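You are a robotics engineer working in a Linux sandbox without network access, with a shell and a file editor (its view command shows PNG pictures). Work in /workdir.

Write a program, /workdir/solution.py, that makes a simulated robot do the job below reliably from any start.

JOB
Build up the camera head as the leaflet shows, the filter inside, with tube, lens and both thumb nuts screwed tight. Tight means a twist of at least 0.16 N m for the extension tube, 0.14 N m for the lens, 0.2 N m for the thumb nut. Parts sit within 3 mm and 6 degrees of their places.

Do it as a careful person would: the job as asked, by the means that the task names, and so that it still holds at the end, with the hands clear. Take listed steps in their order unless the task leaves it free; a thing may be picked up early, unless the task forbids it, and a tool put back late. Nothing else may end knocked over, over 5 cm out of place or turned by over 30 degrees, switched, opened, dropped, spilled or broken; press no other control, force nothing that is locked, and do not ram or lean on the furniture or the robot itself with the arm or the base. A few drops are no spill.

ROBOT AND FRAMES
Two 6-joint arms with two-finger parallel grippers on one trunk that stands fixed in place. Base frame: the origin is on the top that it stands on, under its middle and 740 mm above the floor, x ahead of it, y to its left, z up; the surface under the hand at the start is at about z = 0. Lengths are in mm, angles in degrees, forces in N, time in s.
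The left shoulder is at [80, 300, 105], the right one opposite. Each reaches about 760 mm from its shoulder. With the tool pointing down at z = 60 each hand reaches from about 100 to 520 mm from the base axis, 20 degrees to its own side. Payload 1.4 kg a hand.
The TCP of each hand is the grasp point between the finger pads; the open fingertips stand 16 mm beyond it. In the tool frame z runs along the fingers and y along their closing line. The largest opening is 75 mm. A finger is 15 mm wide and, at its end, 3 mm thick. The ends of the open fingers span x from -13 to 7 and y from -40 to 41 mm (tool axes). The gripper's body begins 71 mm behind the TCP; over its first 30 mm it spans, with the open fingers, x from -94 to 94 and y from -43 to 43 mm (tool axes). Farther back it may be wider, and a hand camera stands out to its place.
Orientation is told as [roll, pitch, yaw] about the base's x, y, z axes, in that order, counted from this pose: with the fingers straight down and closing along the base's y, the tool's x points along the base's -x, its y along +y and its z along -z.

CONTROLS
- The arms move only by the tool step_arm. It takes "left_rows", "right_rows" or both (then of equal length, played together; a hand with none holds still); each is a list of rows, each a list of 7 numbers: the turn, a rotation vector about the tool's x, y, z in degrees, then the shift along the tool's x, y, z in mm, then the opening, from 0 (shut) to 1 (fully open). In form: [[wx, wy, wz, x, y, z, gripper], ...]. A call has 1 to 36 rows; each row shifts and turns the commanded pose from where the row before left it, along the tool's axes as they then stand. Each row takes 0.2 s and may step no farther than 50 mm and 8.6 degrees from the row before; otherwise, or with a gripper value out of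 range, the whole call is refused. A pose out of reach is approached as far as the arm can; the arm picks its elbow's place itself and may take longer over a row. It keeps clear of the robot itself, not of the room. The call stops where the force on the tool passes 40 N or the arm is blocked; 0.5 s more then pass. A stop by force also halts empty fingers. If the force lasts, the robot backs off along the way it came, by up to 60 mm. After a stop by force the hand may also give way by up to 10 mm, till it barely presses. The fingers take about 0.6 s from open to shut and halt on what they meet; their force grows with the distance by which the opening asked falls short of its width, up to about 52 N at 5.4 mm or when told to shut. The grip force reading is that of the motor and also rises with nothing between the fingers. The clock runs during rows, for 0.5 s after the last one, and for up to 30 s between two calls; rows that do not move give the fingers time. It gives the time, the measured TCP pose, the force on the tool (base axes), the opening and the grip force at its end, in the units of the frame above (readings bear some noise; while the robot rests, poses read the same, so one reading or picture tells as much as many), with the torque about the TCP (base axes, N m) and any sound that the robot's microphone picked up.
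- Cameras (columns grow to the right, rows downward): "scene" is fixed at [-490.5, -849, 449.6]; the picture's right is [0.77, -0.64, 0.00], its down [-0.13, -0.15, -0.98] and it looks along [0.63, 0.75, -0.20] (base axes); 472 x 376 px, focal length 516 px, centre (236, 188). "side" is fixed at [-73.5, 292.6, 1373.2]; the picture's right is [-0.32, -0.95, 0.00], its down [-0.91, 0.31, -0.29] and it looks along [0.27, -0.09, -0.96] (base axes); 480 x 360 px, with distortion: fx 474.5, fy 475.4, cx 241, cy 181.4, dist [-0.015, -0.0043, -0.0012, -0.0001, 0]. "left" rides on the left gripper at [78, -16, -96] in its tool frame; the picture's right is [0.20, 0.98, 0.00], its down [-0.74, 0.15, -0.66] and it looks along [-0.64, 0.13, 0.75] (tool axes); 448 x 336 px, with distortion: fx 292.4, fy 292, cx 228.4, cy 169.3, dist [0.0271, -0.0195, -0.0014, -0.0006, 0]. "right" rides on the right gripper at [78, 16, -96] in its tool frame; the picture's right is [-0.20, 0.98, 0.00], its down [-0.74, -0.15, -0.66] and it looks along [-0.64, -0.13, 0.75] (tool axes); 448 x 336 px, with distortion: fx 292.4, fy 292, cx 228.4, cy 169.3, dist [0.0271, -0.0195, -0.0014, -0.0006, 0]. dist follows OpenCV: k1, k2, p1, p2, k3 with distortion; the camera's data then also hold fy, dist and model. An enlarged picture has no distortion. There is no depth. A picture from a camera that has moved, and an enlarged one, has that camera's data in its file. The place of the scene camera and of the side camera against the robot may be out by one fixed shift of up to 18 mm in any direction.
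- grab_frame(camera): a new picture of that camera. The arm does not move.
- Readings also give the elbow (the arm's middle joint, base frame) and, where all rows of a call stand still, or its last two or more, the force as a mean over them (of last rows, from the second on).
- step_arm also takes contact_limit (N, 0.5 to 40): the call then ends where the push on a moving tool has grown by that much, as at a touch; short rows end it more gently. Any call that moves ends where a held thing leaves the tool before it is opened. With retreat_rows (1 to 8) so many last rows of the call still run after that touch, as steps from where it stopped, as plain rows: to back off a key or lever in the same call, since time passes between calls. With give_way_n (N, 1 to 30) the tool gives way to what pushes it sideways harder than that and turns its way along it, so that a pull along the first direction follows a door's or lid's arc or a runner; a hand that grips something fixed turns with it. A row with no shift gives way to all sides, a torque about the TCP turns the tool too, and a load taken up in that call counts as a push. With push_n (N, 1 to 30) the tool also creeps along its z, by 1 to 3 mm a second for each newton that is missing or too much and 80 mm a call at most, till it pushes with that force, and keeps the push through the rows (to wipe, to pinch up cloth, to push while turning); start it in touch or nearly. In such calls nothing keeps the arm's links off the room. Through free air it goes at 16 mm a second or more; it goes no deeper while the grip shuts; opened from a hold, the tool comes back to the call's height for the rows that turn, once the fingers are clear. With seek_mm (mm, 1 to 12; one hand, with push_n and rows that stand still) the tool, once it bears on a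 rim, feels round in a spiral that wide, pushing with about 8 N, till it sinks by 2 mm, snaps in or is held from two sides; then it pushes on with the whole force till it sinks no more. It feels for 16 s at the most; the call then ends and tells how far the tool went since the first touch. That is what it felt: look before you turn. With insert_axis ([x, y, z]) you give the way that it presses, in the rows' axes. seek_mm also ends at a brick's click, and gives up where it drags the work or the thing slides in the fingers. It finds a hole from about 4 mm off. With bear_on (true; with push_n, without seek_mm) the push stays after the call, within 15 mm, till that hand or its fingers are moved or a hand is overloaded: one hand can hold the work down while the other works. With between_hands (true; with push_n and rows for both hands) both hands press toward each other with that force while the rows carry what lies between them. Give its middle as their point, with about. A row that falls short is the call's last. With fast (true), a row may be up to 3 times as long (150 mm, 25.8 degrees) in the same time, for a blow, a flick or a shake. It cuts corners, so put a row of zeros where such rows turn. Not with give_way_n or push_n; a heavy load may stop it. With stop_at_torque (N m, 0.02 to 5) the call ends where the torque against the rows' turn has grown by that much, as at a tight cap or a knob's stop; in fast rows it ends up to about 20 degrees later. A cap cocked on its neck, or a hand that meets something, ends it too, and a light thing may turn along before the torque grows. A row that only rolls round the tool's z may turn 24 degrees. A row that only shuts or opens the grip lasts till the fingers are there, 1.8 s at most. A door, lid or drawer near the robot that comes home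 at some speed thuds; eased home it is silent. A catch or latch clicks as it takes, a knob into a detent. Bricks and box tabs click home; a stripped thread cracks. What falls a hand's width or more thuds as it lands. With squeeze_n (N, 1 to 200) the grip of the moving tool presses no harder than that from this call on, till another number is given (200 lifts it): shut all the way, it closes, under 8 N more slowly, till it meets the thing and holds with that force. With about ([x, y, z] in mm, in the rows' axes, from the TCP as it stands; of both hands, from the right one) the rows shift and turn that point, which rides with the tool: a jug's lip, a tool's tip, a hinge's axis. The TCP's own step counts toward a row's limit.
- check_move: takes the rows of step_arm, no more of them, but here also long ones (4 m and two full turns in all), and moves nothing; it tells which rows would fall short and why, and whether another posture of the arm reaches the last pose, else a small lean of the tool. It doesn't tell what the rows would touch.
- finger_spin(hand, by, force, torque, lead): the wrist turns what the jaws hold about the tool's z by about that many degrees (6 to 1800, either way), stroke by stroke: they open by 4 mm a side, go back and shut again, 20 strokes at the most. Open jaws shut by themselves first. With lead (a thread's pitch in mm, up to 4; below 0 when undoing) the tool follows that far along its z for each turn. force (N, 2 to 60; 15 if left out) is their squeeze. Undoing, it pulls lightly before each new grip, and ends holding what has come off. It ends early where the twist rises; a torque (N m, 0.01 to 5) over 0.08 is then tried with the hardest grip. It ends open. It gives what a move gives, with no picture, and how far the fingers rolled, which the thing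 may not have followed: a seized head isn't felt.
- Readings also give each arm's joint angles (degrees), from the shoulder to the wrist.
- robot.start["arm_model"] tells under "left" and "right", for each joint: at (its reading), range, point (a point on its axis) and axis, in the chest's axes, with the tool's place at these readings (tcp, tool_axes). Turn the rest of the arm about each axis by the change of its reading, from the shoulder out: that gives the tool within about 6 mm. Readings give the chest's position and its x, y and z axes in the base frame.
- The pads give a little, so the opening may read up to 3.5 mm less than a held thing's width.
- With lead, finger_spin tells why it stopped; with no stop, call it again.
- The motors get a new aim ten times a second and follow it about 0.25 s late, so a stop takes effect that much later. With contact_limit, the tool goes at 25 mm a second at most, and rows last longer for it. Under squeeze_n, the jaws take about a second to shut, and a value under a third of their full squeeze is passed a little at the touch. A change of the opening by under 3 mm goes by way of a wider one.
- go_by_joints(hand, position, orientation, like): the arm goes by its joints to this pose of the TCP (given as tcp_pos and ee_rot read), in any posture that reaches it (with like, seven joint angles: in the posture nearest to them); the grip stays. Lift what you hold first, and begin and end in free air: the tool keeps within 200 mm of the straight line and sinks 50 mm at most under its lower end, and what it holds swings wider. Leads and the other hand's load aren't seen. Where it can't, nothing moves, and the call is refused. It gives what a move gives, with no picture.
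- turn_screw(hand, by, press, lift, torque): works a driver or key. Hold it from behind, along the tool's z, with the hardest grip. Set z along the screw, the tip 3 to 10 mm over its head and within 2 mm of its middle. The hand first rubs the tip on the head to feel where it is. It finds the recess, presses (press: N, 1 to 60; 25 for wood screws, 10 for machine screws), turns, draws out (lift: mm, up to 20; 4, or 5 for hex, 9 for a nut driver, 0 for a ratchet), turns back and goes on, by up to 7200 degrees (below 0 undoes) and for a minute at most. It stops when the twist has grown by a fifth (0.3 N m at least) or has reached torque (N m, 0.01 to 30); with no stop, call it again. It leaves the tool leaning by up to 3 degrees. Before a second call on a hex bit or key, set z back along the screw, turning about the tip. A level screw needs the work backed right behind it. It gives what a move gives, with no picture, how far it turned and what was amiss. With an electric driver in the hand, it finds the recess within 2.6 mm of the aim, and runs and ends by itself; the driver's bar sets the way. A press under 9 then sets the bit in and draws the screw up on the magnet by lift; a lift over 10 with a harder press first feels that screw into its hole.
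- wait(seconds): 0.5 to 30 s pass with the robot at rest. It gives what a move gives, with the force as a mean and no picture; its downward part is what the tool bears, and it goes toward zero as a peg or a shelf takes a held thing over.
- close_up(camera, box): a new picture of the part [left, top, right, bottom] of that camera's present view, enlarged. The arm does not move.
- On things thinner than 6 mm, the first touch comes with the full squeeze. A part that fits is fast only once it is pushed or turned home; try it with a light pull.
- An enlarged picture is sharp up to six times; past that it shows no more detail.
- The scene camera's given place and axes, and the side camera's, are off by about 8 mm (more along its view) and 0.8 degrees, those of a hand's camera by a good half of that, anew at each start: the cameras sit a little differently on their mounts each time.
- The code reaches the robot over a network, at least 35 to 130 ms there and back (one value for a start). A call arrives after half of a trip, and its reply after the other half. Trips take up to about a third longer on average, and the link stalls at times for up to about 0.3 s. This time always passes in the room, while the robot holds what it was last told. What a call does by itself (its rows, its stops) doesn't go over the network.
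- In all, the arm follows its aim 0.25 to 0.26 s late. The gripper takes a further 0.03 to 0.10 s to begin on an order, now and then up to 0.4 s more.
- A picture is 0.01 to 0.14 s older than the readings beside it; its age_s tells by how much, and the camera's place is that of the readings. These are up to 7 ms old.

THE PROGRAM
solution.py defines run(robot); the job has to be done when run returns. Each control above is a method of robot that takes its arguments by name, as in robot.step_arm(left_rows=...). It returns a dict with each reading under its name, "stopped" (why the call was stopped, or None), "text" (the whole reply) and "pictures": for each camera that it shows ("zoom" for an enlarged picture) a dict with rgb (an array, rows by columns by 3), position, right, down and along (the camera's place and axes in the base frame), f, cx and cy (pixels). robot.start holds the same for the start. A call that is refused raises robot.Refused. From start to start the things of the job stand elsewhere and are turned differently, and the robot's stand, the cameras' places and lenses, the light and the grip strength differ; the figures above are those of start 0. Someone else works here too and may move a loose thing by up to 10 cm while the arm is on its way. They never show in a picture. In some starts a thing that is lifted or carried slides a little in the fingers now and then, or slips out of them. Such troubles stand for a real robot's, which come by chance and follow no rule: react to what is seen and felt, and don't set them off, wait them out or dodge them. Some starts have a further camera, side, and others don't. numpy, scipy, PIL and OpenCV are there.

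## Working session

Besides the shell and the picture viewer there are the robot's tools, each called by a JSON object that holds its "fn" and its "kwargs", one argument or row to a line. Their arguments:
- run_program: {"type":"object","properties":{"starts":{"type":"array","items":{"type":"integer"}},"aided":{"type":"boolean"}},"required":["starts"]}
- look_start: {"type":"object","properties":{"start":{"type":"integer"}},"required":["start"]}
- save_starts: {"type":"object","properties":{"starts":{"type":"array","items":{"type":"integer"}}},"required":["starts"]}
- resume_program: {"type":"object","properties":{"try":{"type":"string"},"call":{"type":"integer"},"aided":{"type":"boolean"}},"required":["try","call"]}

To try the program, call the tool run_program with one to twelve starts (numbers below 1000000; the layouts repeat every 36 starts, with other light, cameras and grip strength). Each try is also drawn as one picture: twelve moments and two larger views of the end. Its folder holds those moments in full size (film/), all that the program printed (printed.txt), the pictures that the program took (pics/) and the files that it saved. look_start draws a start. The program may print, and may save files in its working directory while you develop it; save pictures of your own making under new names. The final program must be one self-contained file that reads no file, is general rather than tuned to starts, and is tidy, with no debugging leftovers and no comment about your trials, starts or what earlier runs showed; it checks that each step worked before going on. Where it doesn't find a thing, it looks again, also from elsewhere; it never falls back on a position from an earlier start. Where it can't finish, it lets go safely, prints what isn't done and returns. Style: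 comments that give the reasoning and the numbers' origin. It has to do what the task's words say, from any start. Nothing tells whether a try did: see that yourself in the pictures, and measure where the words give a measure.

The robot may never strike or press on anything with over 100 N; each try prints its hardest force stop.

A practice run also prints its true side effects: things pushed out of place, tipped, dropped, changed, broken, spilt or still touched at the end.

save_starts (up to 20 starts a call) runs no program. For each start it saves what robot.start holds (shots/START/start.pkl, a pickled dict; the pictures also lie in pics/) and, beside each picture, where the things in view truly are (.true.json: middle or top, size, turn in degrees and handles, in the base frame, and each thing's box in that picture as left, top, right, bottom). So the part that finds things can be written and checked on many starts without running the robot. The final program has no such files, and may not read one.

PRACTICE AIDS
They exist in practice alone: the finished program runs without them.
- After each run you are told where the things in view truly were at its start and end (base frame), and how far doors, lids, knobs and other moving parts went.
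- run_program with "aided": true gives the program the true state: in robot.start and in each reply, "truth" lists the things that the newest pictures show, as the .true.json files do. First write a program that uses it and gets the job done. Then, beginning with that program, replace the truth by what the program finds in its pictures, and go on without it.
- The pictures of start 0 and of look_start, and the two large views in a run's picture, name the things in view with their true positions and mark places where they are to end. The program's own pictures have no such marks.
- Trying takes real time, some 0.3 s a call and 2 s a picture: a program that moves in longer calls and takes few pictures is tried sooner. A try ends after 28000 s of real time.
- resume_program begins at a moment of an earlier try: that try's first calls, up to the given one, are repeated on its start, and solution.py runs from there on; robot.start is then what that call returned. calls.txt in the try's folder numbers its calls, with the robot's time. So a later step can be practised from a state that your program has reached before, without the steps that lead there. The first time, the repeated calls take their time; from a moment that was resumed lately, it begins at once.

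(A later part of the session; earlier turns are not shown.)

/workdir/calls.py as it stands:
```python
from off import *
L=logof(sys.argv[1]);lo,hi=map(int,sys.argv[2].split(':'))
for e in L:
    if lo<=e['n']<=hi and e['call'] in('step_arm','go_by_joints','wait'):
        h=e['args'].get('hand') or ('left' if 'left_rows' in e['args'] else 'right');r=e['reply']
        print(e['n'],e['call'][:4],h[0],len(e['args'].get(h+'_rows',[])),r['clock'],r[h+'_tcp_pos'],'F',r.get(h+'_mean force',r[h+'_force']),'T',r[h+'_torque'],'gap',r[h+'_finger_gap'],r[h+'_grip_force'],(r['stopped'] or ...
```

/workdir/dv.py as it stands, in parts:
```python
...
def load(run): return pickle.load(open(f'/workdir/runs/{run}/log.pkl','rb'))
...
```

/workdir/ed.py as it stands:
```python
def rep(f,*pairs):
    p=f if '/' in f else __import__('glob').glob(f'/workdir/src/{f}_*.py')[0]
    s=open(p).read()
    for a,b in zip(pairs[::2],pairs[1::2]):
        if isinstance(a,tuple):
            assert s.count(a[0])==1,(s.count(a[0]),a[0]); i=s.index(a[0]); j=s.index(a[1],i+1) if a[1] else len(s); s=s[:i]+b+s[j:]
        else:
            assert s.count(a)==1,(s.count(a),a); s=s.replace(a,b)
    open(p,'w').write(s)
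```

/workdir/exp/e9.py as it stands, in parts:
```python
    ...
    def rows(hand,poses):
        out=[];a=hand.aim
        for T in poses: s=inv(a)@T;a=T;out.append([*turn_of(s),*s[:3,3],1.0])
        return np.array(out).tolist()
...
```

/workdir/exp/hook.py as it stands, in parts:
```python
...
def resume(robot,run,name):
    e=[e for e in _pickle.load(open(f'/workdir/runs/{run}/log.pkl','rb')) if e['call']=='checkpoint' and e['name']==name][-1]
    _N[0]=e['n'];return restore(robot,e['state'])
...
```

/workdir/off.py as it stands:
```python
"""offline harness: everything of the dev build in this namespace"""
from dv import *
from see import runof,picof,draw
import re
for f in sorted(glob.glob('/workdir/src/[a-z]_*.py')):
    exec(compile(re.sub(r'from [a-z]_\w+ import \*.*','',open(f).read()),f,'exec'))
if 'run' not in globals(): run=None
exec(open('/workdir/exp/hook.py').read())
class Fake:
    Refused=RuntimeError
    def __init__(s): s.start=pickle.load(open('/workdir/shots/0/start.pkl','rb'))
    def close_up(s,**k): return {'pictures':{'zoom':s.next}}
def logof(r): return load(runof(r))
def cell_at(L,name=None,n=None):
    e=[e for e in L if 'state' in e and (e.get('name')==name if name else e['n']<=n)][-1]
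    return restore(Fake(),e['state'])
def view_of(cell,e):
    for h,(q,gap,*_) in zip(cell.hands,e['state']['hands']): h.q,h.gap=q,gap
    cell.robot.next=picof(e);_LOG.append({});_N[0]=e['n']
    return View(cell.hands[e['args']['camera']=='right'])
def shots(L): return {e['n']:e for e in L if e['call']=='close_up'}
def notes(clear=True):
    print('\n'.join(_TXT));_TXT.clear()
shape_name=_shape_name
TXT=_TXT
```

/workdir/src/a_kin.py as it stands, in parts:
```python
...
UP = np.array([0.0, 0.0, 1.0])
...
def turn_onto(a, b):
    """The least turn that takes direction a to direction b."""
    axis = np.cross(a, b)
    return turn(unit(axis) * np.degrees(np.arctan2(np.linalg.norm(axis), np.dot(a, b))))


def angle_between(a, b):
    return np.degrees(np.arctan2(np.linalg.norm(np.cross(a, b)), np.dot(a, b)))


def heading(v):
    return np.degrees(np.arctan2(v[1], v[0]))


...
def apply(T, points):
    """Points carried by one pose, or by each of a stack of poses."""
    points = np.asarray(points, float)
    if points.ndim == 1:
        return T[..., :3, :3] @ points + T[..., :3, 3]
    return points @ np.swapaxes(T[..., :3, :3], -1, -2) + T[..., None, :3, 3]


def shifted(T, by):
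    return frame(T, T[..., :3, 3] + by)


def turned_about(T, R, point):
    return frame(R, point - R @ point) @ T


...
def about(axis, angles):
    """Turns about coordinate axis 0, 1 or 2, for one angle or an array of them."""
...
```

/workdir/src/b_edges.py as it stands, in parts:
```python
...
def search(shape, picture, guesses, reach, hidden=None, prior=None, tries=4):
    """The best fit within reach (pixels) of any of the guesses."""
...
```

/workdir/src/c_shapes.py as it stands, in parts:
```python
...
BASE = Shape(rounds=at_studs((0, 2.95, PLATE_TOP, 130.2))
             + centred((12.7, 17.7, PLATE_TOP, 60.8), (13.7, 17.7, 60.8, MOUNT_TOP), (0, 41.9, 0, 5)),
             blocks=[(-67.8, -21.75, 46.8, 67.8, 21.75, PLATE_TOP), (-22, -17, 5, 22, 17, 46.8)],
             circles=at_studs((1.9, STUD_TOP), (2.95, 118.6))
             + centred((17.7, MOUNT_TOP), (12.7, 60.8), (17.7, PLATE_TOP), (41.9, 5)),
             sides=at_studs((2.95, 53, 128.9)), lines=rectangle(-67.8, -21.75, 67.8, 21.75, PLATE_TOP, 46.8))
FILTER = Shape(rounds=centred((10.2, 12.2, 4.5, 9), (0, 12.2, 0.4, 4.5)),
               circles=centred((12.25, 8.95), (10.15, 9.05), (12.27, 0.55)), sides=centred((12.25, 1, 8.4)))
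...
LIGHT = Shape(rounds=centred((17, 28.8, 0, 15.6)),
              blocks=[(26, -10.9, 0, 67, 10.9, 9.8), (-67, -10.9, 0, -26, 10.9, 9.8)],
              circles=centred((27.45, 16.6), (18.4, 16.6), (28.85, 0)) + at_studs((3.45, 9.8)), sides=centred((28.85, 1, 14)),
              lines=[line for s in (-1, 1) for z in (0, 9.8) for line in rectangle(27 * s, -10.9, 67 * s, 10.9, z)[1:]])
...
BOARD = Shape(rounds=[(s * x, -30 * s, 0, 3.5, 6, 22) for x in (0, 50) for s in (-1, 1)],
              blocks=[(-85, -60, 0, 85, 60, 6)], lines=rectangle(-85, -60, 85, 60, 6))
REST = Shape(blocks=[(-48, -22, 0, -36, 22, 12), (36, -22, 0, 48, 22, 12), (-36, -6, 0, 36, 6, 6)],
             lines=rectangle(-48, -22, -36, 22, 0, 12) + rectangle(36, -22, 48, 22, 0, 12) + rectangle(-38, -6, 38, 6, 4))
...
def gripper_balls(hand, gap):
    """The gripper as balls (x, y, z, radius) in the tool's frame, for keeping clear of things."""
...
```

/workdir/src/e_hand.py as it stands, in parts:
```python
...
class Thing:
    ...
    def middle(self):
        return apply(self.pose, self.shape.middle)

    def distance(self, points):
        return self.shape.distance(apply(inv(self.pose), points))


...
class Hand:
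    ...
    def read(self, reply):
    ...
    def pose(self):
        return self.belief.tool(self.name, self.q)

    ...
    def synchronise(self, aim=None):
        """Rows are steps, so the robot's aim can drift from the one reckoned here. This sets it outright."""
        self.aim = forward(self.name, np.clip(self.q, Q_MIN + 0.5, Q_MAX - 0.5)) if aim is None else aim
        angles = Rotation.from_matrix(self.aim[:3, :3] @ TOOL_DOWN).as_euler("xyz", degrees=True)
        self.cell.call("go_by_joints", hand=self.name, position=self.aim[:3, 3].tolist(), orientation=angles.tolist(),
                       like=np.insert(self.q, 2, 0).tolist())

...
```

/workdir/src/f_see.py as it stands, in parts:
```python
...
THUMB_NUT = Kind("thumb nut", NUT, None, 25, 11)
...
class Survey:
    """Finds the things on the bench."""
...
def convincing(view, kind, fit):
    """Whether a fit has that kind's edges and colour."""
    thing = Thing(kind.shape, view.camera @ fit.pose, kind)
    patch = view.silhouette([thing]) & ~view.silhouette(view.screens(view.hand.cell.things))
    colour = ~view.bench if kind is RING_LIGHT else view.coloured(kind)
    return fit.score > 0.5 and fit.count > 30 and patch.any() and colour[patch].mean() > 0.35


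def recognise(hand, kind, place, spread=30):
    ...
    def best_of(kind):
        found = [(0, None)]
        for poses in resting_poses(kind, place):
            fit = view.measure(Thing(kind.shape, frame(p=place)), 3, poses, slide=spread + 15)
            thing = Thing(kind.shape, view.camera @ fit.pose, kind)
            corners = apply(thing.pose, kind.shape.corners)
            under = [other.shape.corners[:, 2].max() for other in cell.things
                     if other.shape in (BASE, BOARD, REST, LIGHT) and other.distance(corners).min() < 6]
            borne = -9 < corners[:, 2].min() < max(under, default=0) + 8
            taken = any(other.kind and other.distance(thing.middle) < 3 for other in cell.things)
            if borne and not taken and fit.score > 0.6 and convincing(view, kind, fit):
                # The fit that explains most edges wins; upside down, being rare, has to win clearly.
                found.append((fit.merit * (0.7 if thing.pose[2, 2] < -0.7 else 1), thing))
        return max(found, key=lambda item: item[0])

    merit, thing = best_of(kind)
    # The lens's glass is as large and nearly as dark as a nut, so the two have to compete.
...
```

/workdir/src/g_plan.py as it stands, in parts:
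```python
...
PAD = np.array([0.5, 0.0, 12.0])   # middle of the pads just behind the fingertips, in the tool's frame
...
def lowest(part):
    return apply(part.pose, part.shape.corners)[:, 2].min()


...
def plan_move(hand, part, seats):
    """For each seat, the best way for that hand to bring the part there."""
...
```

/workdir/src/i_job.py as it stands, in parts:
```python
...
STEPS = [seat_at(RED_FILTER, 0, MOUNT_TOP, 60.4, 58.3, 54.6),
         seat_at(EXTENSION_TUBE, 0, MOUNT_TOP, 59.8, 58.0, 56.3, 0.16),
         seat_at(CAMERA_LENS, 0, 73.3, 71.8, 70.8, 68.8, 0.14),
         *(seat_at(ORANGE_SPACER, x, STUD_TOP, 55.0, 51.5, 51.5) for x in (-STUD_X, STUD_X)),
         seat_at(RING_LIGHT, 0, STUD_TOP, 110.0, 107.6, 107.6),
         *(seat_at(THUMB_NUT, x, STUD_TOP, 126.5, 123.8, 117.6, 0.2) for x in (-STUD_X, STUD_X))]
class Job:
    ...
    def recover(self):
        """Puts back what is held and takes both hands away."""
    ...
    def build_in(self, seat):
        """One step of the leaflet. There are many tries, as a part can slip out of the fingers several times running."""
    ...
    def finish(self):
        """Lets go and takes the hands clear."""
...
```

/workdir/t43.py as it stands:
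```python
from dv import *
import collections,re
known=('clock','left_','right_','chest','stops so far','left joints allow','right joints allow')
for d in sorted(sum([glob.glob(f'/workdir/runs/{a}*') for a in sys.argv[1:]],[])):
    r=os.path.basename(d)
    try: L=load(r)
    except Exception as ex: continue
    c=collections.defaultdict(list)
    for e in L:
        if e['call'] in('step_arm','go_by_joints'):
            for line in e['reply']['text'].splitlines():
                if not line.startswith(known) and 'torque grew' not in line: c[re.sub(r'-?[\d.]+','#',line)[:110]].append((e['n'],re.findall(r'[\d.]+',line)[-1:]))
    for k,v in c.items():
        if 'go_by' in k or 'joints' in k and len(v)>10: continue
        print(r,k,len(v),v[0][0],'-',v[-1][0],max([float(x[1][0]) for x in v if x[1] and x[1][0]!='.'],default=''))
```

```bash
cd /workdir && cp -r src bak_src_7 && python3 - <<'E'
from ed import rep
rep('f',("            under = [other.shape.corners[:, 2].max() for other in cell.things","        return max(found, key=lambda item: item[0])\n\n    merit"),
'''            supports = [other for other in cell.things if other.shape in (BASE, BOARD, REST, LIGHT)]
            afloat = abs(min([corners[:, 2].min()] + [other.distance(corners).min() for other in supports]))
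            taken = any(other.kind and other.distance(thing.middle) < 3 for other in cell.things)
            if afloat < 9 and not taken and fit.score > 0.6 and convincing(view, kind, fit):
                # The wrong way up, a part can explain nearly as many edges, but it then floats or sinks in.
                found.append((fit.merit * (1 - afloat / 30), thing))
''')
E
cat > exp/e16.py <<'E'
def run(robot):
    job=Job(robot)
    cell=job.cell=resume(robot,'034_start40279','done 6');cell.unmapped.clear();job.survey=Survey(cell)
    for h in cell.hands:
        h.read(robot.start);h.synchronise()
    cell.things=[t for t in cell.things if not (t.kind is THUMB_NUT and t.on_base is None)]
    job.recover()
    job.build_in(STEPS[7]);job.finish()
E
python3 build.py exp/e16.py; sed -n 548,552p runs/034_start40279/calls.txt | cut -c1-150
```

```text
2078 lines
548 1310.6 s step_arm
549 1314.8 s step_arm
550 1315.5 s go_by_joints
551 1316.5 s step_arm
552 1318.7 s step_arm
```

{"fn": "resume_program", "kwargs": {
  "try": "034_start40279",
  "call": 550
}}

```text
start 40279: the program ran to its end; ended at 1883 s after 175 calls; force stops 0; side effects: none; picture: runs/035_start40279/film.png
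truly, at the start (base frame, mm): red filter middle [208.0, 116.0, 5.0], turned -178.0 degrees; ring light middle [195.0, -18.0, 8.0], turned 0.0 degrees; spacer middle [147.0, 240.0, 28.0], turned 43.0 degrees; spacer middle [166.0, 123.0, 7.0], turned 153.0 degrees; extension tube middle [377.0, 24.0, 9.0], turned -9.0 degrees; lens middle [355.0, 380.0, 25.0], turned -117.0 degrees; thumb nut middle [133.0, -92.0, 8.0], turned -57.0 degrees; thumb nut middle [198.0, 56.0, 8.0], turned 68.0 degrees; optics board middle [360.0, 309.0, 11.0], turned -98.0 degrees; light rest middle [360.0, -120.0, 6.0], turned -90.0 degrees; leaflet middle [570.0, 15.0, 133.0], turned -95.0 degrees; box of nitrile gloves middle [640.0, 630.0, 33.0], turned -86.0 degrees
truly, at the end (base frame, mm): red filter middle [320.0, 100.0, 59.0], turned 29.0 degrees; ring light middle [320.0, 100.0, 116.0], turned -90.0 degrees; spacer middle [320.0, 156.0, 80.0], turned -166.0 degrees; spacer middle [321.0, 44.0, 80.0], turned 78.0 degrees; extension tube middle [320.0, 100.0, 65.0], turned -91.0 degrees; lens middle [320.0, 100.0, 88.0], turned 23.0 degrees; thumb nut middle [320.0, 156.0, 125.0], turned -83.0 degrees; thumb nut middle [320.0, 44.0, 125.0], turned 123.0 degrees; optics board middle [360.0, 309.0, 11.0], turned -98.0 degrees; light rest middle [360.0, -120.0, 6.0], turned -90.0 degrees
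no hand can move the thumb nut; trying again
no hand can move the thumb nut; trying again
no hand can move the thumb nut; trying again
[711 1883s] end real 434.62 cpu 141.72
```

```bash
cd /workdir && ./sm 035_start40279 | cut -c1-200; grep -E "fit .* NUT" runs/035_start40279/notes.txt | head -24 | cut -c1-120
```

```text
567 plans [left, -7.69, right, -7.84]
567 TROUBLE no hand can move the thumb nut
571 plans [left, -7.69, right, -7.84]
571 TROUBLE no hand can move the thumb nut
575 plans [left, -7.69, right, -7.84]
575 TROUBLE no hand can move the thumb nut
579 plans [left, -7.69, right, -7.84, right, 1.97, left, 1.99, left, 1.54]
579 PLAN thumb nut left False lean 135 [36 31 96 14 57 -41.] [47 49 71 72 52 24.]
600 PUT [-7.82 -0.86 -1.01] 92.85
603 plans [left, 2.65, right, 2.56]
603 PLAN thumb nut left True lean 50 [80 25 99 44 131 65.] [-5 -11 133 47 38 94.]
643 PUT [-0.21 1.12 7.52] 0.50
646 STROKES left 10 322 162.00
[564 1361s]    fit 564 right NUT 0.83 105 at [436.4 -23.9  -5.8] tilt 0.34 moved [  4.4   4.1 -13.1]
[564 1361s]    fit 564 right NUT 0.83 105 at [436.4 -24.   -5.8] tilt 0.31 moved [  4.4   4.  -13.1]
[564 1361s]    fit 564 right NUT 0.79 150 at [436.3 -24.1  13.3] tilt 178.77 moved [4.3 3.9 6. ]
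[564 1361s]    fit 564 right NUT 0.57 104 at [443.1 -31.1  -1.2] tilt 68.92 moved [11.1 -3.1 -8.5]
[565 1361s]    fit 565 right NUT 0.71 306 at [436.4 -24.2  12.9] tilt 178.92 moved [ 0.2 -0.1 -0.4]
[569 1403s]    fit 569 right NUT 0.73 246 at [434.9 -24.5  11.8] tilt 179.20 moved [-1.6 -0.3 -1.1]
[573 1444s]    fit 573 right NUT 0.71 244 at [436.1 -25.2  12.8] tilt 179.73 moved [ 1.2 -0.7  1. ]
[577 1486s]    fit 577 right NUT 0.73 244 at [436.1 -23.6  14. ] tilt 179.34 moved [0.1 1.7 1.3]
[581 1529s]    fit 581 left NUT 0.79 216 at [434.3 -25.5  13.9] tilt 179.34 moved [-1.8 -2.  -0.2]
[583 1531s]    fit 583 left NUT 0.65 400 at [434.1 -25.3  13.9] tilt 179.38 moved [-0.2  0.2  0. ]
[586 1535s]    fit 586 left NUT 0.66 455 at [434.  -25.   13.9] tilt 179.63 moved [-0.1  0.3  0. ]
[593 1549s]    fit 593 left NUT 0.21 351 at [234.5 -38.   41.6] tilt 130.40 moved [-4.5  4.9  6.2]
[593 1549s]    fit 593 left NUT 0.21 279 at [236.1 -42.1  37.8] tilt 125.20 moved [-3.   0.7  2.5]
[593 1549s]    fit 593 left NUT 0.24 292 at [230.9 -42.   36.8] tilt 110.69 moved [-8.1  0.8  1.4]
[593 1549s]    fit 593 left NUT 0.68 272 at [238.6 -42.5  36.8] tilt 100.13 moved [-0.5  0.4  1.4]
[593 1549s]    fit 593 left NUT 0.67 273 at [238.6 -42.5  36.7] tilt 100.12 moved [-0.5  0.4  1.4]
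[593 1549s]    fit 593 left NUT 0.68 272 at [238.6 -42.5  36.7] tilt 100.10 moved [-0.5  0.4  1.3]
[593 1549s]    fit 593 left NUT 0.34 244 at [237.3 -45.2  21.5] tilt 76.40 moved [ -1.8  -2.3 -13.9]
[593 1549s]    fit 593 left NUT 0.23 259 at [239.8 -45.2  32.8] tilt 64.56 moved [ 0.7 -2.4 -2.6]
[593 1549s]    fit 593 left NUT 0.26 234 at [240.6 -45.8  37. ] tilt 50.98 moved [ 1.5 -2.9  1.6]
[597 1555s]    fit 597 left NUT 0.60 362 at [237.6 -40.3  15. ] tilt 99.32 moved [-0.   0.  -0.1]
[600 1558s]    fit 600 left NUT 0.58 278 at [240.4 -47.8  13.9] tilt 92.85 moved [ 2.8 -7.5 -1.9]
[605 1576s]    fit 605 left NUT 0.83 145 at [239.5 -49.4  12.1] tilt 89.32 moved [-0.9 -1.6 -1.8]
[607 1578s]    fit 607 left NUT 0.73 237 at [240.2 -48.8  12.2] tilt 89.43 moved [0.7 0.6 0.1]
```

```bash
cd /workdir && python3 - <<'E'
from ed import rep
rep('g','''    plans = [plan_move(hand, part, [seat])[0] for hand in cell.hands]
''','''    part.pose = shifted(part.pose, max(-lowest(part), 0) * UP)   # it only seems sunk into the bench
    plans = [plan_move(hand, part, [seat])[0] for hand in cell.hands]
''')
import re
for l in open('runs/034_start40279/notes.txt'):
    m=re.match(r'\[(\d+)',l)
    if m and 309<=int(m[1])<=335: print(l.rstrip()[:150])
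E
python3 calls.py 034_start40279 309:322 | cut -c1-150
```

```text
[309 747s] plans [('left', np.float64(2.39)), ('right', np.float64(-7.96))]
[309 747s] PLAN spacer left True lean 50.00 [ 17. -10. 154.  37.  51.  76.] [ 53. -13. 135.   6. 106.  11.]
[311 754s]    fit 311 left SPACER 0.92 110 at [145.4 103.    6.9] tilt 88.05 moved [-1.3  1.5 -1.2]
[313 756s]    fit 313 left SPACER 0.90 144 at [144.9 103.4   7. ] tilt 88.16 moved [-0.5  0.4  0.1]
[313 756s]       settle [-0.65  0.42  0.44] 0.52
[315 758s]    fit 315 left SPACER 0.90 148 at [145.  103.3   8. ] tilt 91.88 moved [ 0.2 -0.1  1. ]
[315 758s]       settle [ 0.51  0.02 -2.49] 4.13
[316 760s]       settle [-2.02  0.63 -7.44] 0.70
[317 761s]       settle [ -1.82   0.31 -10.01] 1.14
[317 761s] TROUBLE something is in the left hand's way
[323 774s]    fit 323 left SPACER 0.85 220 at [143.4 103.   10.9] tilt 92.91 moved [-1.7 -0.3  2.9]
[325 782s] plans [('left', np.float64(2.36)), ('right', np.float64(-7.96))]
[325 782s] PLAN spacer left True lean 50.00 [ 36. -21. 149.  40.  45. -84.] [  74.   11.  122.   36.  138. -104.]
[328 794s]    fit 328 left SPACER 0.95 96 at [146.8 102.3   7.7] tilt 89.36 moved [ 3.4 -0.7 -3.2]
[330 796s]    fit 330 left SPACER 0.90 155 at [146.3 102.7   7.7] tilt 89.33 moved [-0.4  0.4  0. ]
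[330 796s]       settle [-0.1  -0.16  0.95] 0.17
[332 798s]    fit 332 left SPACER 0.86 180 at [146.4 102.9   7.8] tilt 89.41 moved [0.1 0.1 0.1]
[332 798s]       settle [ 1.3  -0.42 -0.24] 0.16
[333 799s]       settle [-0.24 -0.54 -0.15] 0.48
309 go_b l 0 746.8 [255.0, 344.0, 357.8] F [0.8, -0.4, 1.7] T [0.06, -0.02, -0.08] gap 40.0 0.1 
310 step l 19 753.5 [163.6, 124.5, 70.0] F [0.1, 1.6, 1.3] T [0.08, 0.03, -0.04] gap 31.0 0.0 
312 step l 6 755.5 [164.0, 126.0, 40.3] F [-0.5, -0.8, 2.1] T [0.06, 0.06, 0.02] gap 31.0 0.1 
314 step l 7 757.7 [162.7, 126.5, 23.7] F [0.1, -0.5, 3.6] T [0.15, 0.01, 0.01] gap 31.0 0.1 
316 step l 5 759.5 [165.2, 127.3, 27.7] F [-4.0, 1.5, 17.1] T [1.88, -0.65, 0.04] gap 31.0 0.0 
317 step l 4 760.9 [165.1, 128.2, 29.7] F [-5.8, 3.7, 19.1] T [2.08, -1.06, 0.28] gap 31.0 0.1 
318 step l 2 761.9 [165.2, 128.2, 29.7] F [-4.13, 3.04, 20.0] T [2.08, -1.03, 0.34] gap 31.0 0.1 
319 step l 8 764.1 [165.0, 128.7, 72.9] F [0.5, -0.2, -3.3] T [0.03, -0.04, 0.01] gap 31.0 0.1 
320 step l 17 768.1 [252.2, 345.0, 359.1] F [0.9, 1.2, 0.7] T [-0.01, -0.05, -0.07] gap 31.0 0.0 
321 go_b l 0 768.9 [252.7, 345.2, 358.8] F [-0.1, 1.1, -1.2] T [0.05, -0.01, -0.12] gap 31.0 0.0 
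322 step l 24 774.4 [119.7, 84.4, 99.0] F [0.5, -0.2, 2.2] T [0.05, 0.06, 0.03] gap 74.7 0.1 
```

```bash
cd /workdir && sed -n 1,60p off.py | cut -c1-200; cat > t45.py <<'E'
from off import *
L=logof('034_start40279')
c=cell_at('034_start40279',315)
h=c.hands[0]
for e in L:
    if e.get('n') in (314,316,317) and 'reply' in e:
        h.read(e['reply']);T=h.pose
        b=gripper_balls('left',31);P=apply(T,b[:,:3]);z=P[:,2]-b[:,3]
        far=b[:,2]<-50;i=np.nonzero(far)[0][z[far].argmin()]
        print(e['n'],h.q.round(1),'z axis',T[:3,2].round(2),'x',T[:3,0].round(2),'pad',apply(T,PAD).round(1),'lowest far',b[i].round(),P[i].round(),z[i].round(1), e['reply']['text'][-300:].replace('\n','|') if e['n']==317 else '')
for t in c.things: print(t.kind and t.kind.name,t.middle.round(),(t.distance(P)-b[:,3]).min().round(1))
E
python3 t45.py
```

```text
"""offline harness: everything of the dev build in this namespace"""
from dv import *
from see import runof,picof,draw
import re
for f in sorted(glob.glob('/workdir/src/[a-z]_*.py')):
    exec(compile(re.sub(r'from [a-z]_\w+ import \*.*','',open(f).read()),f,'exec'))
if 'run' not in globals(): run=None
exec(open('/workdir/exp/hook.py').read())
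class Fake:
    Refused=RuntimeError
    def __init__(s): s.start=pickle.load(open('/workdir/shots/0/start.pkl','rb'))
    def close_up(s,**k): return {'pictures':{'zoom':s.next}}
def logof(r): return load(runof(r))
def cell_at(L,name=None,n=None):
    e=[e for e in L if 'state' in e and (e.get('name')==name if name else e['n']<=n)][-1]
    return restore(Fake(),e['state'])
def view_of(cell,e):
    for h,(q,gap,*_) in zip(cell.hands,e['state']['hands']): h.q,h.gap=q,gap
    cell.robot.next=picof(e);_LOG.append({});_N[0]=e['n']
    return View(cell.hands[e['args']['camera']=='right'])
def shots(L): return {e['n']:e for e in L if e['call']=='close_up'}
def notes(clear=True):
    print('\n'.join(_TXT));_TXT.clear()
shape_name=_shape_name
TXT=_TXTTraceback (most recent call last):
  File "/workdir/t45.py", line 3, in <module>
    c=cell_at('034_start40279',315)
  File "/workdir/off.py", line 15, in cell_at
    e=[e for e in L if 'state' in e and (e.get('name')==name if name else e['n']<=n)][-1]
      ~~~~~~~~~~~~~~~~~~~~~~~~~~~~~~~~~~~~~~~~~~~~~~~~~~~~~~~~~~~~~~~~~~~~~~~~~~~~~~~^^^^
IndexError: list index out of range
```

```bash
cd /workdir && sed -i "s/c=cell_at('034_start40279',315)/c=cell_at(L,n=315)/" t45.py && python3 t45.py
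```

```text
314 [ 16.4  -7.4 153.   38.6  50.7  71.9] z axis [-0.25 -0.56 -0.79] x [-0.33 -0.72  0.61] pad [157.2 131.9   9.4] lowest far [-74. -27. -53.  11.] [223. 211.  15.] 3.5 
316 [ 13.8  -5.4 152.9  38.9  47.4  69.3] z axis [-0.26 -0.61 -0.75] x [-0.3  -0.69  0.66] pad [159.7 131.3  14.4] lowest far [-74.  27. -53.  11.] [174. 233.  14.] 2.2 
317 [ 12.8  -4.4 152.6  39.7  46.2  67.6] z axis [-0.27 -0.63 -0.73] x [-0.29 -0.67  0.68] pad [159.5 131.6  17. ] lowest far [-74.  27. -53.  11.] [174. 233.  14.] 2.1 5.0|right_grip_force: 0.1|right_joint angles: [-30.8, -34.9, 0.0, 85.2, 84.5, 84.4, 94.9]|right_elbow: [-52.8, -232.9, 322.0]|left joints allow a turn about the tool's z of: [210.0, -50.0]|chest position: [0.1, 0.2, 105.2]|chest axes: [[1.0, 0.0, 0.0001], [0.0, 1.0, 0.0002], [-0.0001, -0.0002, 1.0]]
None [-102.    0.  350.] 106.3
None [ 60. 300.  80.] 35.2
None [  60. -300.   80.] 321.4
None [313. 113.  65.] 56.0
None [574.  35. 133.] 215.9
None [341. 324.  11.] 31.3
None [ 361. -109.    6.] 243.8
ring light [194. -11.   8.] 103.0
extension tube [313. 113.  65.] 84.1
spacer [156. 129.   8.] 6.9
spacer [131. 245.  28.] 20.2
filter [313. 113.  59.] 94.8
lens [313. 113.  88.] 90.1
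thumb nut [193.  61.   7.] 48.6
thumb nut [137. -88.   8.] 197.7
```

```bash
cd /workdir && python3 - <<'E'
from ed import rep
rep('g','''def way_aside(cell, part):
''','''def levelled(pose, point):
    """A part's pose, set upright or level about a point if it is within the 3 degrees that a tilt is measured to."""
    axis = pose[:3, 2]
    true = max(UP, -UP, about(2, heading(axis))[:, 0], key=lambda way: way @ axis)
    return turned_about(pose, turn_onto(axis, true), point) if angle_between(axis, true) < 3 else pose


def way_aside(cell, part):
''','''    part.pose = shifted(part.pose, max(-lowest(part), 0) * UP)   # it only seems sunk into the bench
''','''    part.pose = levelled(part.pose, part.middle)
    part.pose = shifted(part.pose, max(-lowest(part), 0) * UP)   # it only seems sunk into the bench
''')
rep('h','''        if angle_between(part.pose[:3, 2], UP) < 3:
            part.pose = turned_about(part.pose, turn_onto(part.pose[:3, 2], UP), apply(part.pose @ plan.grip, PAD))
''','''        part.pose = levelled(part.pose, apply(part.pose @ plan.grip, PAD))
''')
E
grep -n "def heading" -A4 src/a_kin.py; grep -n "def turn_onto" -A8 src/a_kin.py; python3 t43.py 034 | cut -c1-170 | head -20; for s in 491051 784340; do ./sm 034_start$s | grep -B4 -A3 TROUBLE | cut -c1-150; done
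```

```text
43:def heading(v):
44-    return np.degrees(np.arctan2(v[1], v[0]))
45-
46-
47-def wrap(angle, period=360.0):
33:def turn_onto(a, b):
34-    """The least turn that takes direction a to direction b."""
35-    axis = np.cross(a, b)
36-    return turn(unit(axis) * np.degrees(np.arctan2(np.linalg.norm(axis), np.dot(a, b))))
37-
38-
39-def angle_between(a, b):
40-    return np.degrees(np.arctan2(np.linalg.norm(np.cross(a, b)), np.dot(a, b)))
41-
034_start40279 heard: thud 1 549 - 549 
034_start40279 stopped in row # (left hand): the held thing left the tool; the commanded pose is now the measured one 1 549 - 549 18.0
034_start784340 stopped in row # (left hand): the held thing left the tool; the commanded pose is now the measured one 1 168 - 168 9.0
97 plans [left, 2.54, right, -9.38]
97 PLAN filter left True lean 0 [-8 36 81 64 93 -86.] [17 14 101 67 93 -70.]
202 TROUBLE the filter does not go in
216 plans [left, 2.5, right, -9.38]
216 PLAN filter left True lean 5 [-14 42 71 64 93 -3.] [11 16 97 64 92 -7.]
246 PUT [0.2 1.17 0.99] 1.81
97 plans [left, 2.56, right, -9.01]
97 PLAN filter left True lean 0 [-37 29 91 57 92 -64.] [33 20 92 66 90 -58.]
99 TROUBLE the filter is not where it was
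132 plans [left, 2.55, right, -9.01]
132 PLAN filter left True lean 0 [-22 24 100 54 92 -104.] [33 20 92 66 90 -58.]
155 PUT [0.41 0.6 -0.13] 0.31
158 plans [left, 2.94, right, 2.41]
158 PLAN extension tube left True lean 5 [3 -4 133 48 86 100.] [17 12 102 63 86 96.]
169 TROUBLE the left arm stopped in row 9 left hand: the held thing left the tool; the commanded pose is now the measured one
202 plans [left, -7.64, right, -7.94, left, 1.89, left, 0.48, left, 1.89]
202 PLAN extension tube left False lean 150 [46 12 128 51 117 -63.] [43 12 120 32 41 -73.]
228 PUT [3.68 -4.14 -2.52] 90.07
232 plans [left, 2.32, right, 2.54]
232 PLAN extension tube right True lean 50 [45 -0 136 5 63 6.] [72 55 55 61 138 -98.]
243 TROUBLE the right arm has no free way
279 plans [left, 2.32, right, 2.09]
279 PLAN extension tube left True lean 60 [80 34 92 57 125 -47.] [37 -20 151 -11 114 14.]
339 PUT [0.14 -0.55 2.56] 0.95
```

```bash
cd /workdir && cat > rg.py <<'E'
import re,sys,glob
lo,hi=map(int,sys.argv[2].split(':'))
for l in open(glob.glob(f'runs/{sys.argv[1]}*')[0]+'/notes.txt'):
    m=re.match(r'\[(\d+) \d+s\] *(.*)',l)
    if m and lo<=int(m[1])<=hi and not (len(sys.argv)>3 and re.search(sys.argv[3],l)): print(m[1],re.sub(' +',' ',m[2])[:130])
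E
python3 rg.py 034_start784340 232:279 'settle' | head -50; echo; python3 rg.py 034_start491051 97:202 'settle|FELT' | grep -v "FILTER 0.[0-4]" | head -70
```

```text
232 plans [('left', np.float64(2.32)), ('right', np.float64(2.54))]
232 PLAN extension tube right True lean 50.00 [ 45. -0. 136. 5. 63. 6.] [ 72. 55. 55. 61. 138. -98.]
234 fit 234 right TUBE 0.90 239 at [247.2 14.3 22.7] tilt 89.94 moved [-1. 3.3 0.5]
236 fit 236 right TUBE 0.86 337 at [247.7 14. 22.8] tilt 89.99 moved [ 0.5 -0.4 0.1]
239 fit 239 right TUBE 0.88 361 at [248.3 13.3 22.9] tilt 90.18 moved [ 0.6 -0.7 0.1]
243 TROUBLE the right arm has no free way
252 fit 252 right TUBE 0.21 258 at [243.9 3.2 50.8] tilt 87.50 moved [ 0.5 -2.8 -11.7]
275 CHECK extension tube [264. -16. 8.5] right
276 fit 276 right TUBE 0.29 187 at [284.9 -16. -2.5] tilt 16.84 moved [ 20.9 0. -11. ]
276 fit 276 right TUBE 0.32 194 at [270.8 -10. 2.6] tilt 18.70 moved [ 6.8 6. -5.9]
276 fit 276 right TUBE 0.24 289 at [271. -15.4 28.9] tilt 177.08 moved [ 7. 0.6 20.4]
276 fit 276 right TUBE 0.85 201 at [261.6 -10.1 22.3] tilt 90.27 moved [-2.4 5.9 13.8]
277 fit 277 right TUBE 0.86 327 at [261.6 -10.1 22.4] tilt 90.24 moved [0. 0. 0.1]
279 plans [('left', np.float64(2.32)), ('right', np.float64(2.09))]
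279 PLAN extension tube left True lean 60.00 [ 80. 34. 92. 57. 125. -47.] [ 37. -20. 151. -11. 114. 14.]

97 plans [('left', np.float64(2.54)), ('right', np.float64(-9.38))]
97 PLAN filter left True lean 0.00 [ -8. 36. 81. 64. 93. -86.] [ 17. 14. 101. 67. 93. -70.]
99 fit 99 left FILTER 0.95 197 at [469.2 410.5 -2.3] tilt 0.52 moved [-0.5 0. -1.2]
101 fit 101 left FILTER 0.90 329 at [469.5 410.5 -1.8] tilt 0.40 moved [0.4 0. 0.5]
105 fit 105 left FILTER 0.90 346 at [469.3 410.6 -2.6] tilt 0.34 moved [-0.1 0. -0.8]
110 fit 110 left BASE 0.77 230 at [378.3 245.6 -1.3] tilt 0.22 moved [ 0.4 -1.5 -1.3] | learn True chi 3
111 fit 111 left FILTER 0.88 213 at [375.7 248.7 86.8] tilt 0.50 moved [-0.2 0.6 2.6]
111 fit 111 left FILTER 0.88 213 at [375.7 248.7 86.8] tilt 0.50 moved [-0.2 0.6 2.6]
111 fit 111 left FILTER 0.70 214 at [375.5 249.4 87.6] tilt 2.57 moved [-0.4 1.3 3.4]
111 held moved [-0.35 -0.19 -0. 0.59 -0.17 -2.62]
116 fit 116 left BASE 0.80 186 at [378.2 247.1 -0.6] tilt 0.07 moved [ 0.8 -0.2 -0.6] | learn True chi 1
117 fit 117 left FILTER 0.87 271 at [376.5 247.4 64.2] tilt 0.28 moved [-0.1 0.2 0.3]
117 held moved [-0.04 0.12 -0. 0.17 -0.08 -0.27]
117 OFFER [0.09 0.91 2.51] askew [-0.05 -0.27 0.11]
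122 fit 122 left BASE 0.79 189 at [377.3 246.7 -0.3] tilt 0.13 moved [-0.1 -0.6 -0.3] | learn True chi 1
123 fit 123 left FILTER 0.88 271 at [377.5 247.4 64.3] tilt 0.05 moved [0. 0. 0.]
123 held moved [ 0.03 0. 0. 0.03 0.01 -0.04]
123 OFFER [ 0.02 -0.21 2.56] askew [-0.03 -0.03 0.12]
123 CHECKPOINT offered filter
124 LOWER [ 0.09 -0.65 6.08] [-5.4, 1.5, 5.4]
125 LOWER [-0.31 -0.9 5.99] [-2.1, 1.5, 3.6]
126 LOWER [-0.27 -0.99 5.94] [-3.0, 0.8, 3.7]
141 LOWER [ 0.42 -0.95 6.37] [-3.9, 0.0, 2.2]
142 LOWER [ 0.4 -1.31 6.22] [-4.4, 0.1, 3.2]
143 fit 143 left FILTER 0.86 242 at [378.6 247.6 60.7] tilt 2.08 moved [ 0. -0.1 -0.1]
143 held moved [ 0.01 -0.09 0. -0.1 0.01 0.11]
143 DOWN [ 0.3 -1.32 6.1 ]
153 fit 153 left BASE 0.80 189 at [377.8 247.5 -0.3] tilt 0.05 moved [ 0.5 0.2 -0.3] | learn True chi 2
154 fit 154 left FILTER 0.88 271 at [377.3 247.2 64.5] tilt 0.32 moved [-0. 0.1 0.1]
154 held moved [ 0.01 0.08 -0. 0.07 -0.03 -0.12]
154 OFFER [-0.1 0.01 2.83] askew [-0.21 -0.24 0.01]
154 CHECKPOINT offered filter
155 LOWER [-0.1 -0.21 6.27] [-0.2, 0.3, 2.6]
156 LOWER [-0.03 -0.24 6.13] [-2.4, 1.1, 2.8]
157 LOWER [-0.18 -0.04 6.1 ] [-4.4, 1.0, 3.1]
172 LOWER [ 0.01 -0.5 6.33] [-3.8, 0.6, 2.2]
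173 LOWER [-0.01 -0.53 6.27] [-3.7, 0.3, 3.3]
174 fit 174 left FILTER 0.87 246 at [377.8 247.2 60.7] tilt 2.27 moved [-0. -0.1 -0.1]
174 held moved [ 0.11 -0.11 0. -0.11 -0.01 0.13]
174 DOWN [-0.12 -0.52 6.14]
181 fit 181 left BASE 0.80 187 at [377.5 247.7 -0.1] tilt 0.11 moved [ 0.2 0.4 -0.1] | learn True chi 1
182 fit 182 left FILTER 0.88 271 at [377.2 247.5 64.3] tilt 0.29 moved [0. 0.1 0.1]
182 held moved [-0.06 0.12 -0. 0.1 -0. -0.14]
182 OFFER [0.15 0.04 2.55] askew [-0.29 0.05 0.33]
182 CHECKPOINT offered filter
183 LOWER [-0.5 -1.45 6.19] [-1.2, 0.1, 0.3]
184 LOWER [-0.66 -1.62 5.96] [-3.9, 1.2, 2.8]
185 LOWER [-0.6 -1.54 5.95] [-5.9, 1.1, 3.1]
200 LOWER [-0.05 -1.61 6.54] [-3.5, 1.2, 3.1]
201 LOWER [ 0.13 -1.64 6.31] [-4.5, 0.3, 2.8]
202 fit 202 left FILTER 0.87 247 at [378.9 247.4 60.8] tilt 2.50 moved [ 0. -0.1 -0.1]
202 held moved [ 0.01 -0.11 0. -0.1 0.01 0.11]
202 DOWN [ 0.02 -1.64 6.19]
202 TROUBLE the filter does not go in
```

```bash
cd /workdir && python3 rg.py 034_start491051 99:108 | head -50; python3 calls.py 034_start491051 98:109 | cut -c1-130; cat > t46.py <<'E'
import re,glob,numpy as np
out=[]
for d in sorted(glob.glob('runs/02[4-9]*')+glob.glob('runs/03*')):
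    try: L=open(d+'/notes.txt').read().splitlines()
    except: continue
    on=False
    for l in L:
        if 'PLAN' in l:
            on='PLAN filter' in l; last=None; st=None; plan=l
        if not on: continue
        m=re.search(r'fit (\d+) \w+ FILTER ([\d.]+) (\d+) at \[(.*?)\]',l)
        if m and float(m[4].split()[2])<20: last=(float(m[4].split()[2]),m[2])
        m=re.search(r'settle \[(.*?)\]',l)
        if m: st=float(m[1].split()[2])
        m=re.search(r'held moved \[(.*?)\]',l)
        if m:
            q=re.search(r'lean ([\d.]+) \[(.*?)\]',plan)
            out.append((float(m[1].split()[5]),d[5:],last,st,q[1],re.sub(' +',' ',q[2])));on=False
out.sort()
print(len(out),np.mean([o[0] for o in out]),np.std([o[0] for o in out]))
for o in out[:12]+out[-6:]: print(o)
E
python3 t46.py
```

```text
99 fit 99 left FILTER 0.95 197 at [469.2 410.5 -2.3] tilt 0.52 moved [-0.5 0. -1.2]
101 fit 101 left FILTER 0.90 329 at [469.5 410.5 -1.8] tilt 0.40 moved [0.4 0. 0.5]
101 settle [0.72 1.33 2.97] 0.36
102 settle [0.94 0.44 2.62] 0.30
103 settle [0.65 0.75 1.7 ] 0.20
105 fit 105 left FILTER 0.90 346 at [469.3 410.6 -2.6] tilt 0.34 moved [-0.1 0. -0.8]
105 settle [-0.35 0.66 -1.65] 0.50
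106 settle [0.49 0.22 0.04] 0.72
98 step l 34 220.2 [460.1, 412.7, 66.5] F [-3.3, 0.0, -0.1] T [-0.08, 0.07, 0.03] gap 40.1 0.1 
100 step l 7 222.5 [458.3, 411.0, 28.1] F [5.2, 1.3, 1.6] T [0.05, 0.1, 0.03] gap 40.1 0.0 
102 step l 3 224.1 [458.0, 412.0, 28.5] F [1.0, 1.0, -2.2] T [-0.03, -0.04, 0.04] gap 40.1 0.0 
103 step l 3 225.3 [458.3, 411.5, 29.4] F [1.5, -0.3, -1.4] T [-0.05, -0.01, -0.02] gap 40.1 0.0 
104 step l 5 227.0 [458.8, 413.1, 22.1] F [-0.7, -0.2, 1.7] T [0.05, 0.0, 0.06] gap 40.1 0.2 
106 step l 2 228.3 [458.2, 412.9, 20.5] F [-5.0, -1.0, -0.1] T [0.0, 0.0, -0.02] gap 40.1 0.1 
107 step l 2 230.1 [457.8, 412.6, 18.8] F [-1.82, -0.29, 0.77] T [-0.05, -0.03, -0.06] gap 23.0 24.7 
108 step l 8 232.4 [459.1, 413.2, 66.9] F [0.2, -0.2, -2.3] T [-0.07, -0.11, -0.02] gap 23.0 24.6 
109 step l 14 235.9 [368.1, 253.9, 106.1] F [3.7, -0.7, 2.0] T [0.04, 0.06, -0.06] gap 23.0 24.2 
76 -0.5536842105263158 0.9284053137465327
(-3.29, '032_start233', (-1.6, '0.92'), -0.11, '0.00', '-43. 42. 70. 66. 93. 108.')
(-2.84, '027_start184', (-1.2, '0.88'), -0.61, '20.00', ' 53. 48. 66. 62. 109. -102.')
(-2.62, '034_start491051', (-2.6, '0.90'), 0.04, '0.00', ' -8. 36. 81. 64. 93. -86.')
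(-2.25, '027_start188', (-0.6, '0.92'), -0.56, '0.00', '-47. 37. 79. 61. 92. 91.')
(-2.18, '027_start184', (-1.2, '0.91'), 0.79, '15.00', '42. 48. 58. 60. 99. 36.')
(-1.98, '027_start192', (-0.4, '0.86'), -0.45, '20.00', ' 66. 31. 95. 49. 107. -106.')
(-1.6, '024_start175', (-0.2, '0.93'), 0.24, '0.00', ' 47. 2. 127. 47. 88. 39.')
(-1.6, '027_start185', (-0.8, '0.94'), -0.03, '0.00', ' 28. 9. 119. 50. 87. 82.')
(-1.55, '028_start238', (-0.9, '0.80'), -0.53, '15.00', ' 4. 28. 92. 44. 89. 5.')
(-1.41, '032_start234', (-1.9, '0.87'), 0.77, '20.00', ' 31. 51. 55. 59. 80. -28.')
(-1.4, '027_start192', (-0.7, '0.80'), -0.52, '20.00', ' 60. 14. 119. 40. 106. -107.')
(-1.32, '028_start242', (-0.1, '0.92'), 0.56, '0.00', ' 60. 16. 109. 51. 92. -27.')
(0.45, '032_start248', None, -0.79, '5.00', '45. 43. 67. 67. 96. 42.')
(0.73, '032_start231', (15.8, '0.30'), 0.1, '20.00', ' 21. -6. 143. 61. 78. 37.')
(0.84, '024_start159', (15.0, '0.50'), -0.54, '20.00', ' 19. -7. 144. 60. 77. 39.')
(0.85, '028_start230', (-0.8, '0.90'), 0.68, '15.00', '-1. 44. 66. 54. 89. 0.')
(1.62, '034_start491051', (-1.1, '0.90'), -0.25, '5.00', '-14. 42. 71. 64. 93. -3.')
(2.89, '034_start848265', (5.2, '0.89'), -0.05, '20.00', '66. 53. 49. 56. 88. -1.')
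```

```bash
cd /workdir && for r in 032_start233 027_start184 027_start188 027_start192 034_start848265 024_start175; do n=$(grep -m1 "PLAN filter" runs/$r/notes.txt | sed -E 's/^\[([0-9]+).*/\1/'); echo $r; python3 calls.py $r $((n+3)):$((n+16)) | awk '{print}' | cut -c1-110 | grep -B2 -m1 -E "gap 2[2-4]"; done
```

```text
032_start233
101 step l 4 218.8 [427.8, 596.3, 33.1] F [2.0, 2.6, 0.0] T [-0.05, 0.03, -0.05] gap 40.0 0.2 
102 step l 5 220.4 [428.8, 594.0, 22.7] F [-0.7, 1.0, 1.9] T [-0.06, 0.14, -0.02] gap 40.0 0.2 
104 step l 2 222.4 [429.2, 593.4, 19.5] F [-1.24, -0.79, 1.17] T [-0.02, 0.1, -0.02] gap 23.4 24.9 
027_start184
027_start188
027_start192
101 step r 4 178.9 [316.1, 44.3, 25.6] F [1.2, 4.9, -0.7] T [-0.04, -0.01, -0.03] gap 40.9 0.2 
102 step r 5 180.5 [316.5, 43.7, 17.6] F [-0.5, 0.2, 0.4] T [0.03, 0.01, -0.01] gap 40.9 0.0 
104 step r 2 182.5 [316.0, 43.4, 15.1] F [-0.57, -1.38, 0.89] T [0.03, 0.0, 0.02] gap 23.2 23.6 
034_start848265
109 step r 2 246.1 [272.9, 188.2, 32.7] F [3.0, 5.8, 0.5] T [-0.01, -0.02, -0.03] gap 40.3 0.0 
110 step r 2 247.1 [272.6, 187.6, 33.9] F [2.0, 4.2, -0.8] T [-0.06, -0.02, 0.0] gap 40.3 0.1 
111 step r 2 248.9 [273.0, 188.1, 39.5] F [0.22, 0.28, -0.66] T [0.02, 0.0, 0.01] gap 23.0 21.2 
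024_start175
105 step l 2 220.5 [201.3, 102.0, 23.3] F [-1.3, 1.0, 1.2] T [0.0, 0.05, -0.05] gap 40.4 0.0 
106 step l 2 221.4 [201.7, 100.8, 22.4] F [-0.2, 1.2, 0.6] T [0.04, 0.04, 0.0] gap 40.4 0.2 
107 step l 2 223.0 [202.4, 100.1, 21.4] F [-0.57, 0.8, 0.44] T [0.02, -0.01, -0.01] gap 23.1 25.2 
```

```bash
cd /workdir && cat > t47.py <<'E'
import glob,pickle,numpy as np,sys
from dv import load
A=[];B=[];C=[]
for d in sorted(sum((glob.glob(f'runs/{r}*') for r in sys.argv[1:]),[])):
    try: L=[e for e in pickle.load(open(d+'/log.pkl','rb')) if 'reply' in e]
    except Exception as x: continue
    last={}
    for e in L:
        r=e['reply']
        if 'left_tcp_pos' not in r: continue
        if e['call']=='step_arm' and last:
            h='left' if 'left_rows' in e['args'] else 'right';rows=np.array(e['args'][h+'_rows'])
            dz=np.array(r[h+'_tcp_pos'])-last[h+'_tcp_pos'];dg=r[h+'_finger_gap']-last[h+'_finger_gap']
            if len(rows)==2 and not rows[:,:6].any():
                (A if dg<-2 else B).append((dz[2],d[5:],e['n'],np.hypot(*dz[:2])))
        if e['call']=='close_up' and last:
            h=e['args']['camera'];dz=np.array(r[h+'_tcp_pos'])-last[h+'_tcp_pos'];C.append((dz[2],d[5:],e['n'],np.hypot(*dz[:2])))
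        last=r
for n,X in (('shut',A),('open',B),('pic',C)):
    if X: print(n,len(X),np.percentile([x[0] for x in X],[0,2,10,50,90,98,100]).round(1),np.percentile([x[3] for x in X],[50,90,100]).round(1))
E
python3 t47.py 032 034; python3 calls.py 034_start848265 100:112 | cut -c1-120;python3 rg.py 034_start848265 100:116 | head -20
```

```text
shut 203 [-3.2 -2.5 -1.6 -0.1  1.   2.8  5.6] [0.5 1.4 2.4]
open 826 [-2.8 -0.6 -0.1  0.   0.5  1.6  3.6] [0.3 0.9 3.6]
101 step r 8 237.9 [273.5, 187.6, 41.0] F [2.1, 7.1, 0.5] T [-0.05, -0.05, -0.03] gap 40.3 0.0 
103 step r 5 239.8 [274.0, 187.9, 38.1] F [1.2, 2.1, 0.9] T [-0.07, 0.02, -0.03] gap 40.3 0.1 
105 step r 4 241.4 [273.5, 190.4, 33.8] F [-1.5, -4.3, 0.2] T [0.03, -0.02, 0.0] gap 40.3 0.0 
106 step r 4 242.9 [271.2, 187.7, 31.5] F [2.7, 7.6, 0.9] T [-0.04, 0.0, -0.07] gap 40.3 0.1 
107 step r 3 244.1 [273.1, 187.4, 32.3] F [0.3, 1.1, -0.9] T [0.02, 0.03, 0.0] gap 40.3 0.0 
108 step r 2 245.1 [272.1, 188.8, 32.8] F [2.9, 4.4, -1.3] T [-0.01, 0.01, 0.01] gap 40.3 0.0 
109 step r 2 246.1 [272.9, 188.2, 32.7] F [3.0, 5.8, 0.5] T [-0.01, -0.02, -0.03] gap 40.3 0.0 
110 step r 2 247.1 [272.6, 187.6, 33.9] F [2.0, 4.2, -0.8] T [-0.06, -0.02, 0.0] gap 40.3 0.1 
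111 step r 2 248.9 [273.0, 188.1, 39.5] F [0.22, 0.28, -0.66] T [0.02, 0.0, 0.01] gap 23.0 21.2 
112 step r 9 251.3 [275.0, 186.7, 76.7] F [-2.6, -6.7, -2.0] T [0.09, 0.0, 0.02] gap 23.0 21.7 
100 fit 100 right FILTER 0.96 176 at [262.9 191.5 4.9] tilt 0.09 moved [ 0.4 -1.1 -0.7]
102 fit 102 right FILTER 0.91 323 at [264.1 191.7 5.8] tilt 0.54 moved [1.3 0.2 0.9]
102 settle [0.6 0.16 2.42] 0.08
104 fit 104 right FILTER 0.89 348 at [264. 191.6 5.2] tilt 0.48 moved [-0.2 0.1 -0.6]
104 settle [-0.07 -0.13 -4.22] 0.12
105 settle [-1.19 -1.9 0.12] 0.21
106 settle [1.01 0.96 2.36] 0.31
107 settle [0.28 0.69 1.55] 0.09
108 settle [ 0.04 -0.21 1.07] 0.19
109 settle [0.14 0. 1.17] 0.19
110 settle [ 0.4 0.58 -0.05] 0.28
114 fit 114 right BASE 0.82 202 at [ 364.1 -142.7 -0.8] tilt 0.09 moved [ 0.4 0.8 -0.8] | learn True chi 2
115 fit 115 right FILTER 0.31 157 at [ 356.1 -131.4 70.6] tilt 52.34 moved [-3.5 15. -8.2]
115 fit 115 right FILTER 0.38 219 at [ 361.6 -163.4 92.8] tilt 13.23 moved [ 2. -17.1 14. ]
115 fit 115 right FILTER 0.44 216 at [ 361. -159.1 89. ] tilt 10.61 moved [ 1.5 -12.8 10.2]
115 fit 115 right FILTER 0.87 180 at [ 359.3 -145.5 76. ] tilt 1.78 moved [-0.2 0.8 -2.8]
115 fit 115 right FILTER 0.87 180 at [ 359.3 -145.5 76. ] tilt 1.78 moved [-0.2 0.8 -2.8]
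115 fit 115 right FILTER 0.48 183 at [ 356.8 -139.2 66.3] tilt 17.39 moved [ -2.8 7.1 -12.5]
115 fit 115 right FILTER 0.49 183 at [ 356.7 -139.3 66.4] tilt 17.41 moved [ -2.8 7. -12.4]
115 fit 115 right FILTER 0.60 204 at [ 360.1 -165.3 92.4] tilt 30.53 moved [ 0.6 -19. 13.6]
```

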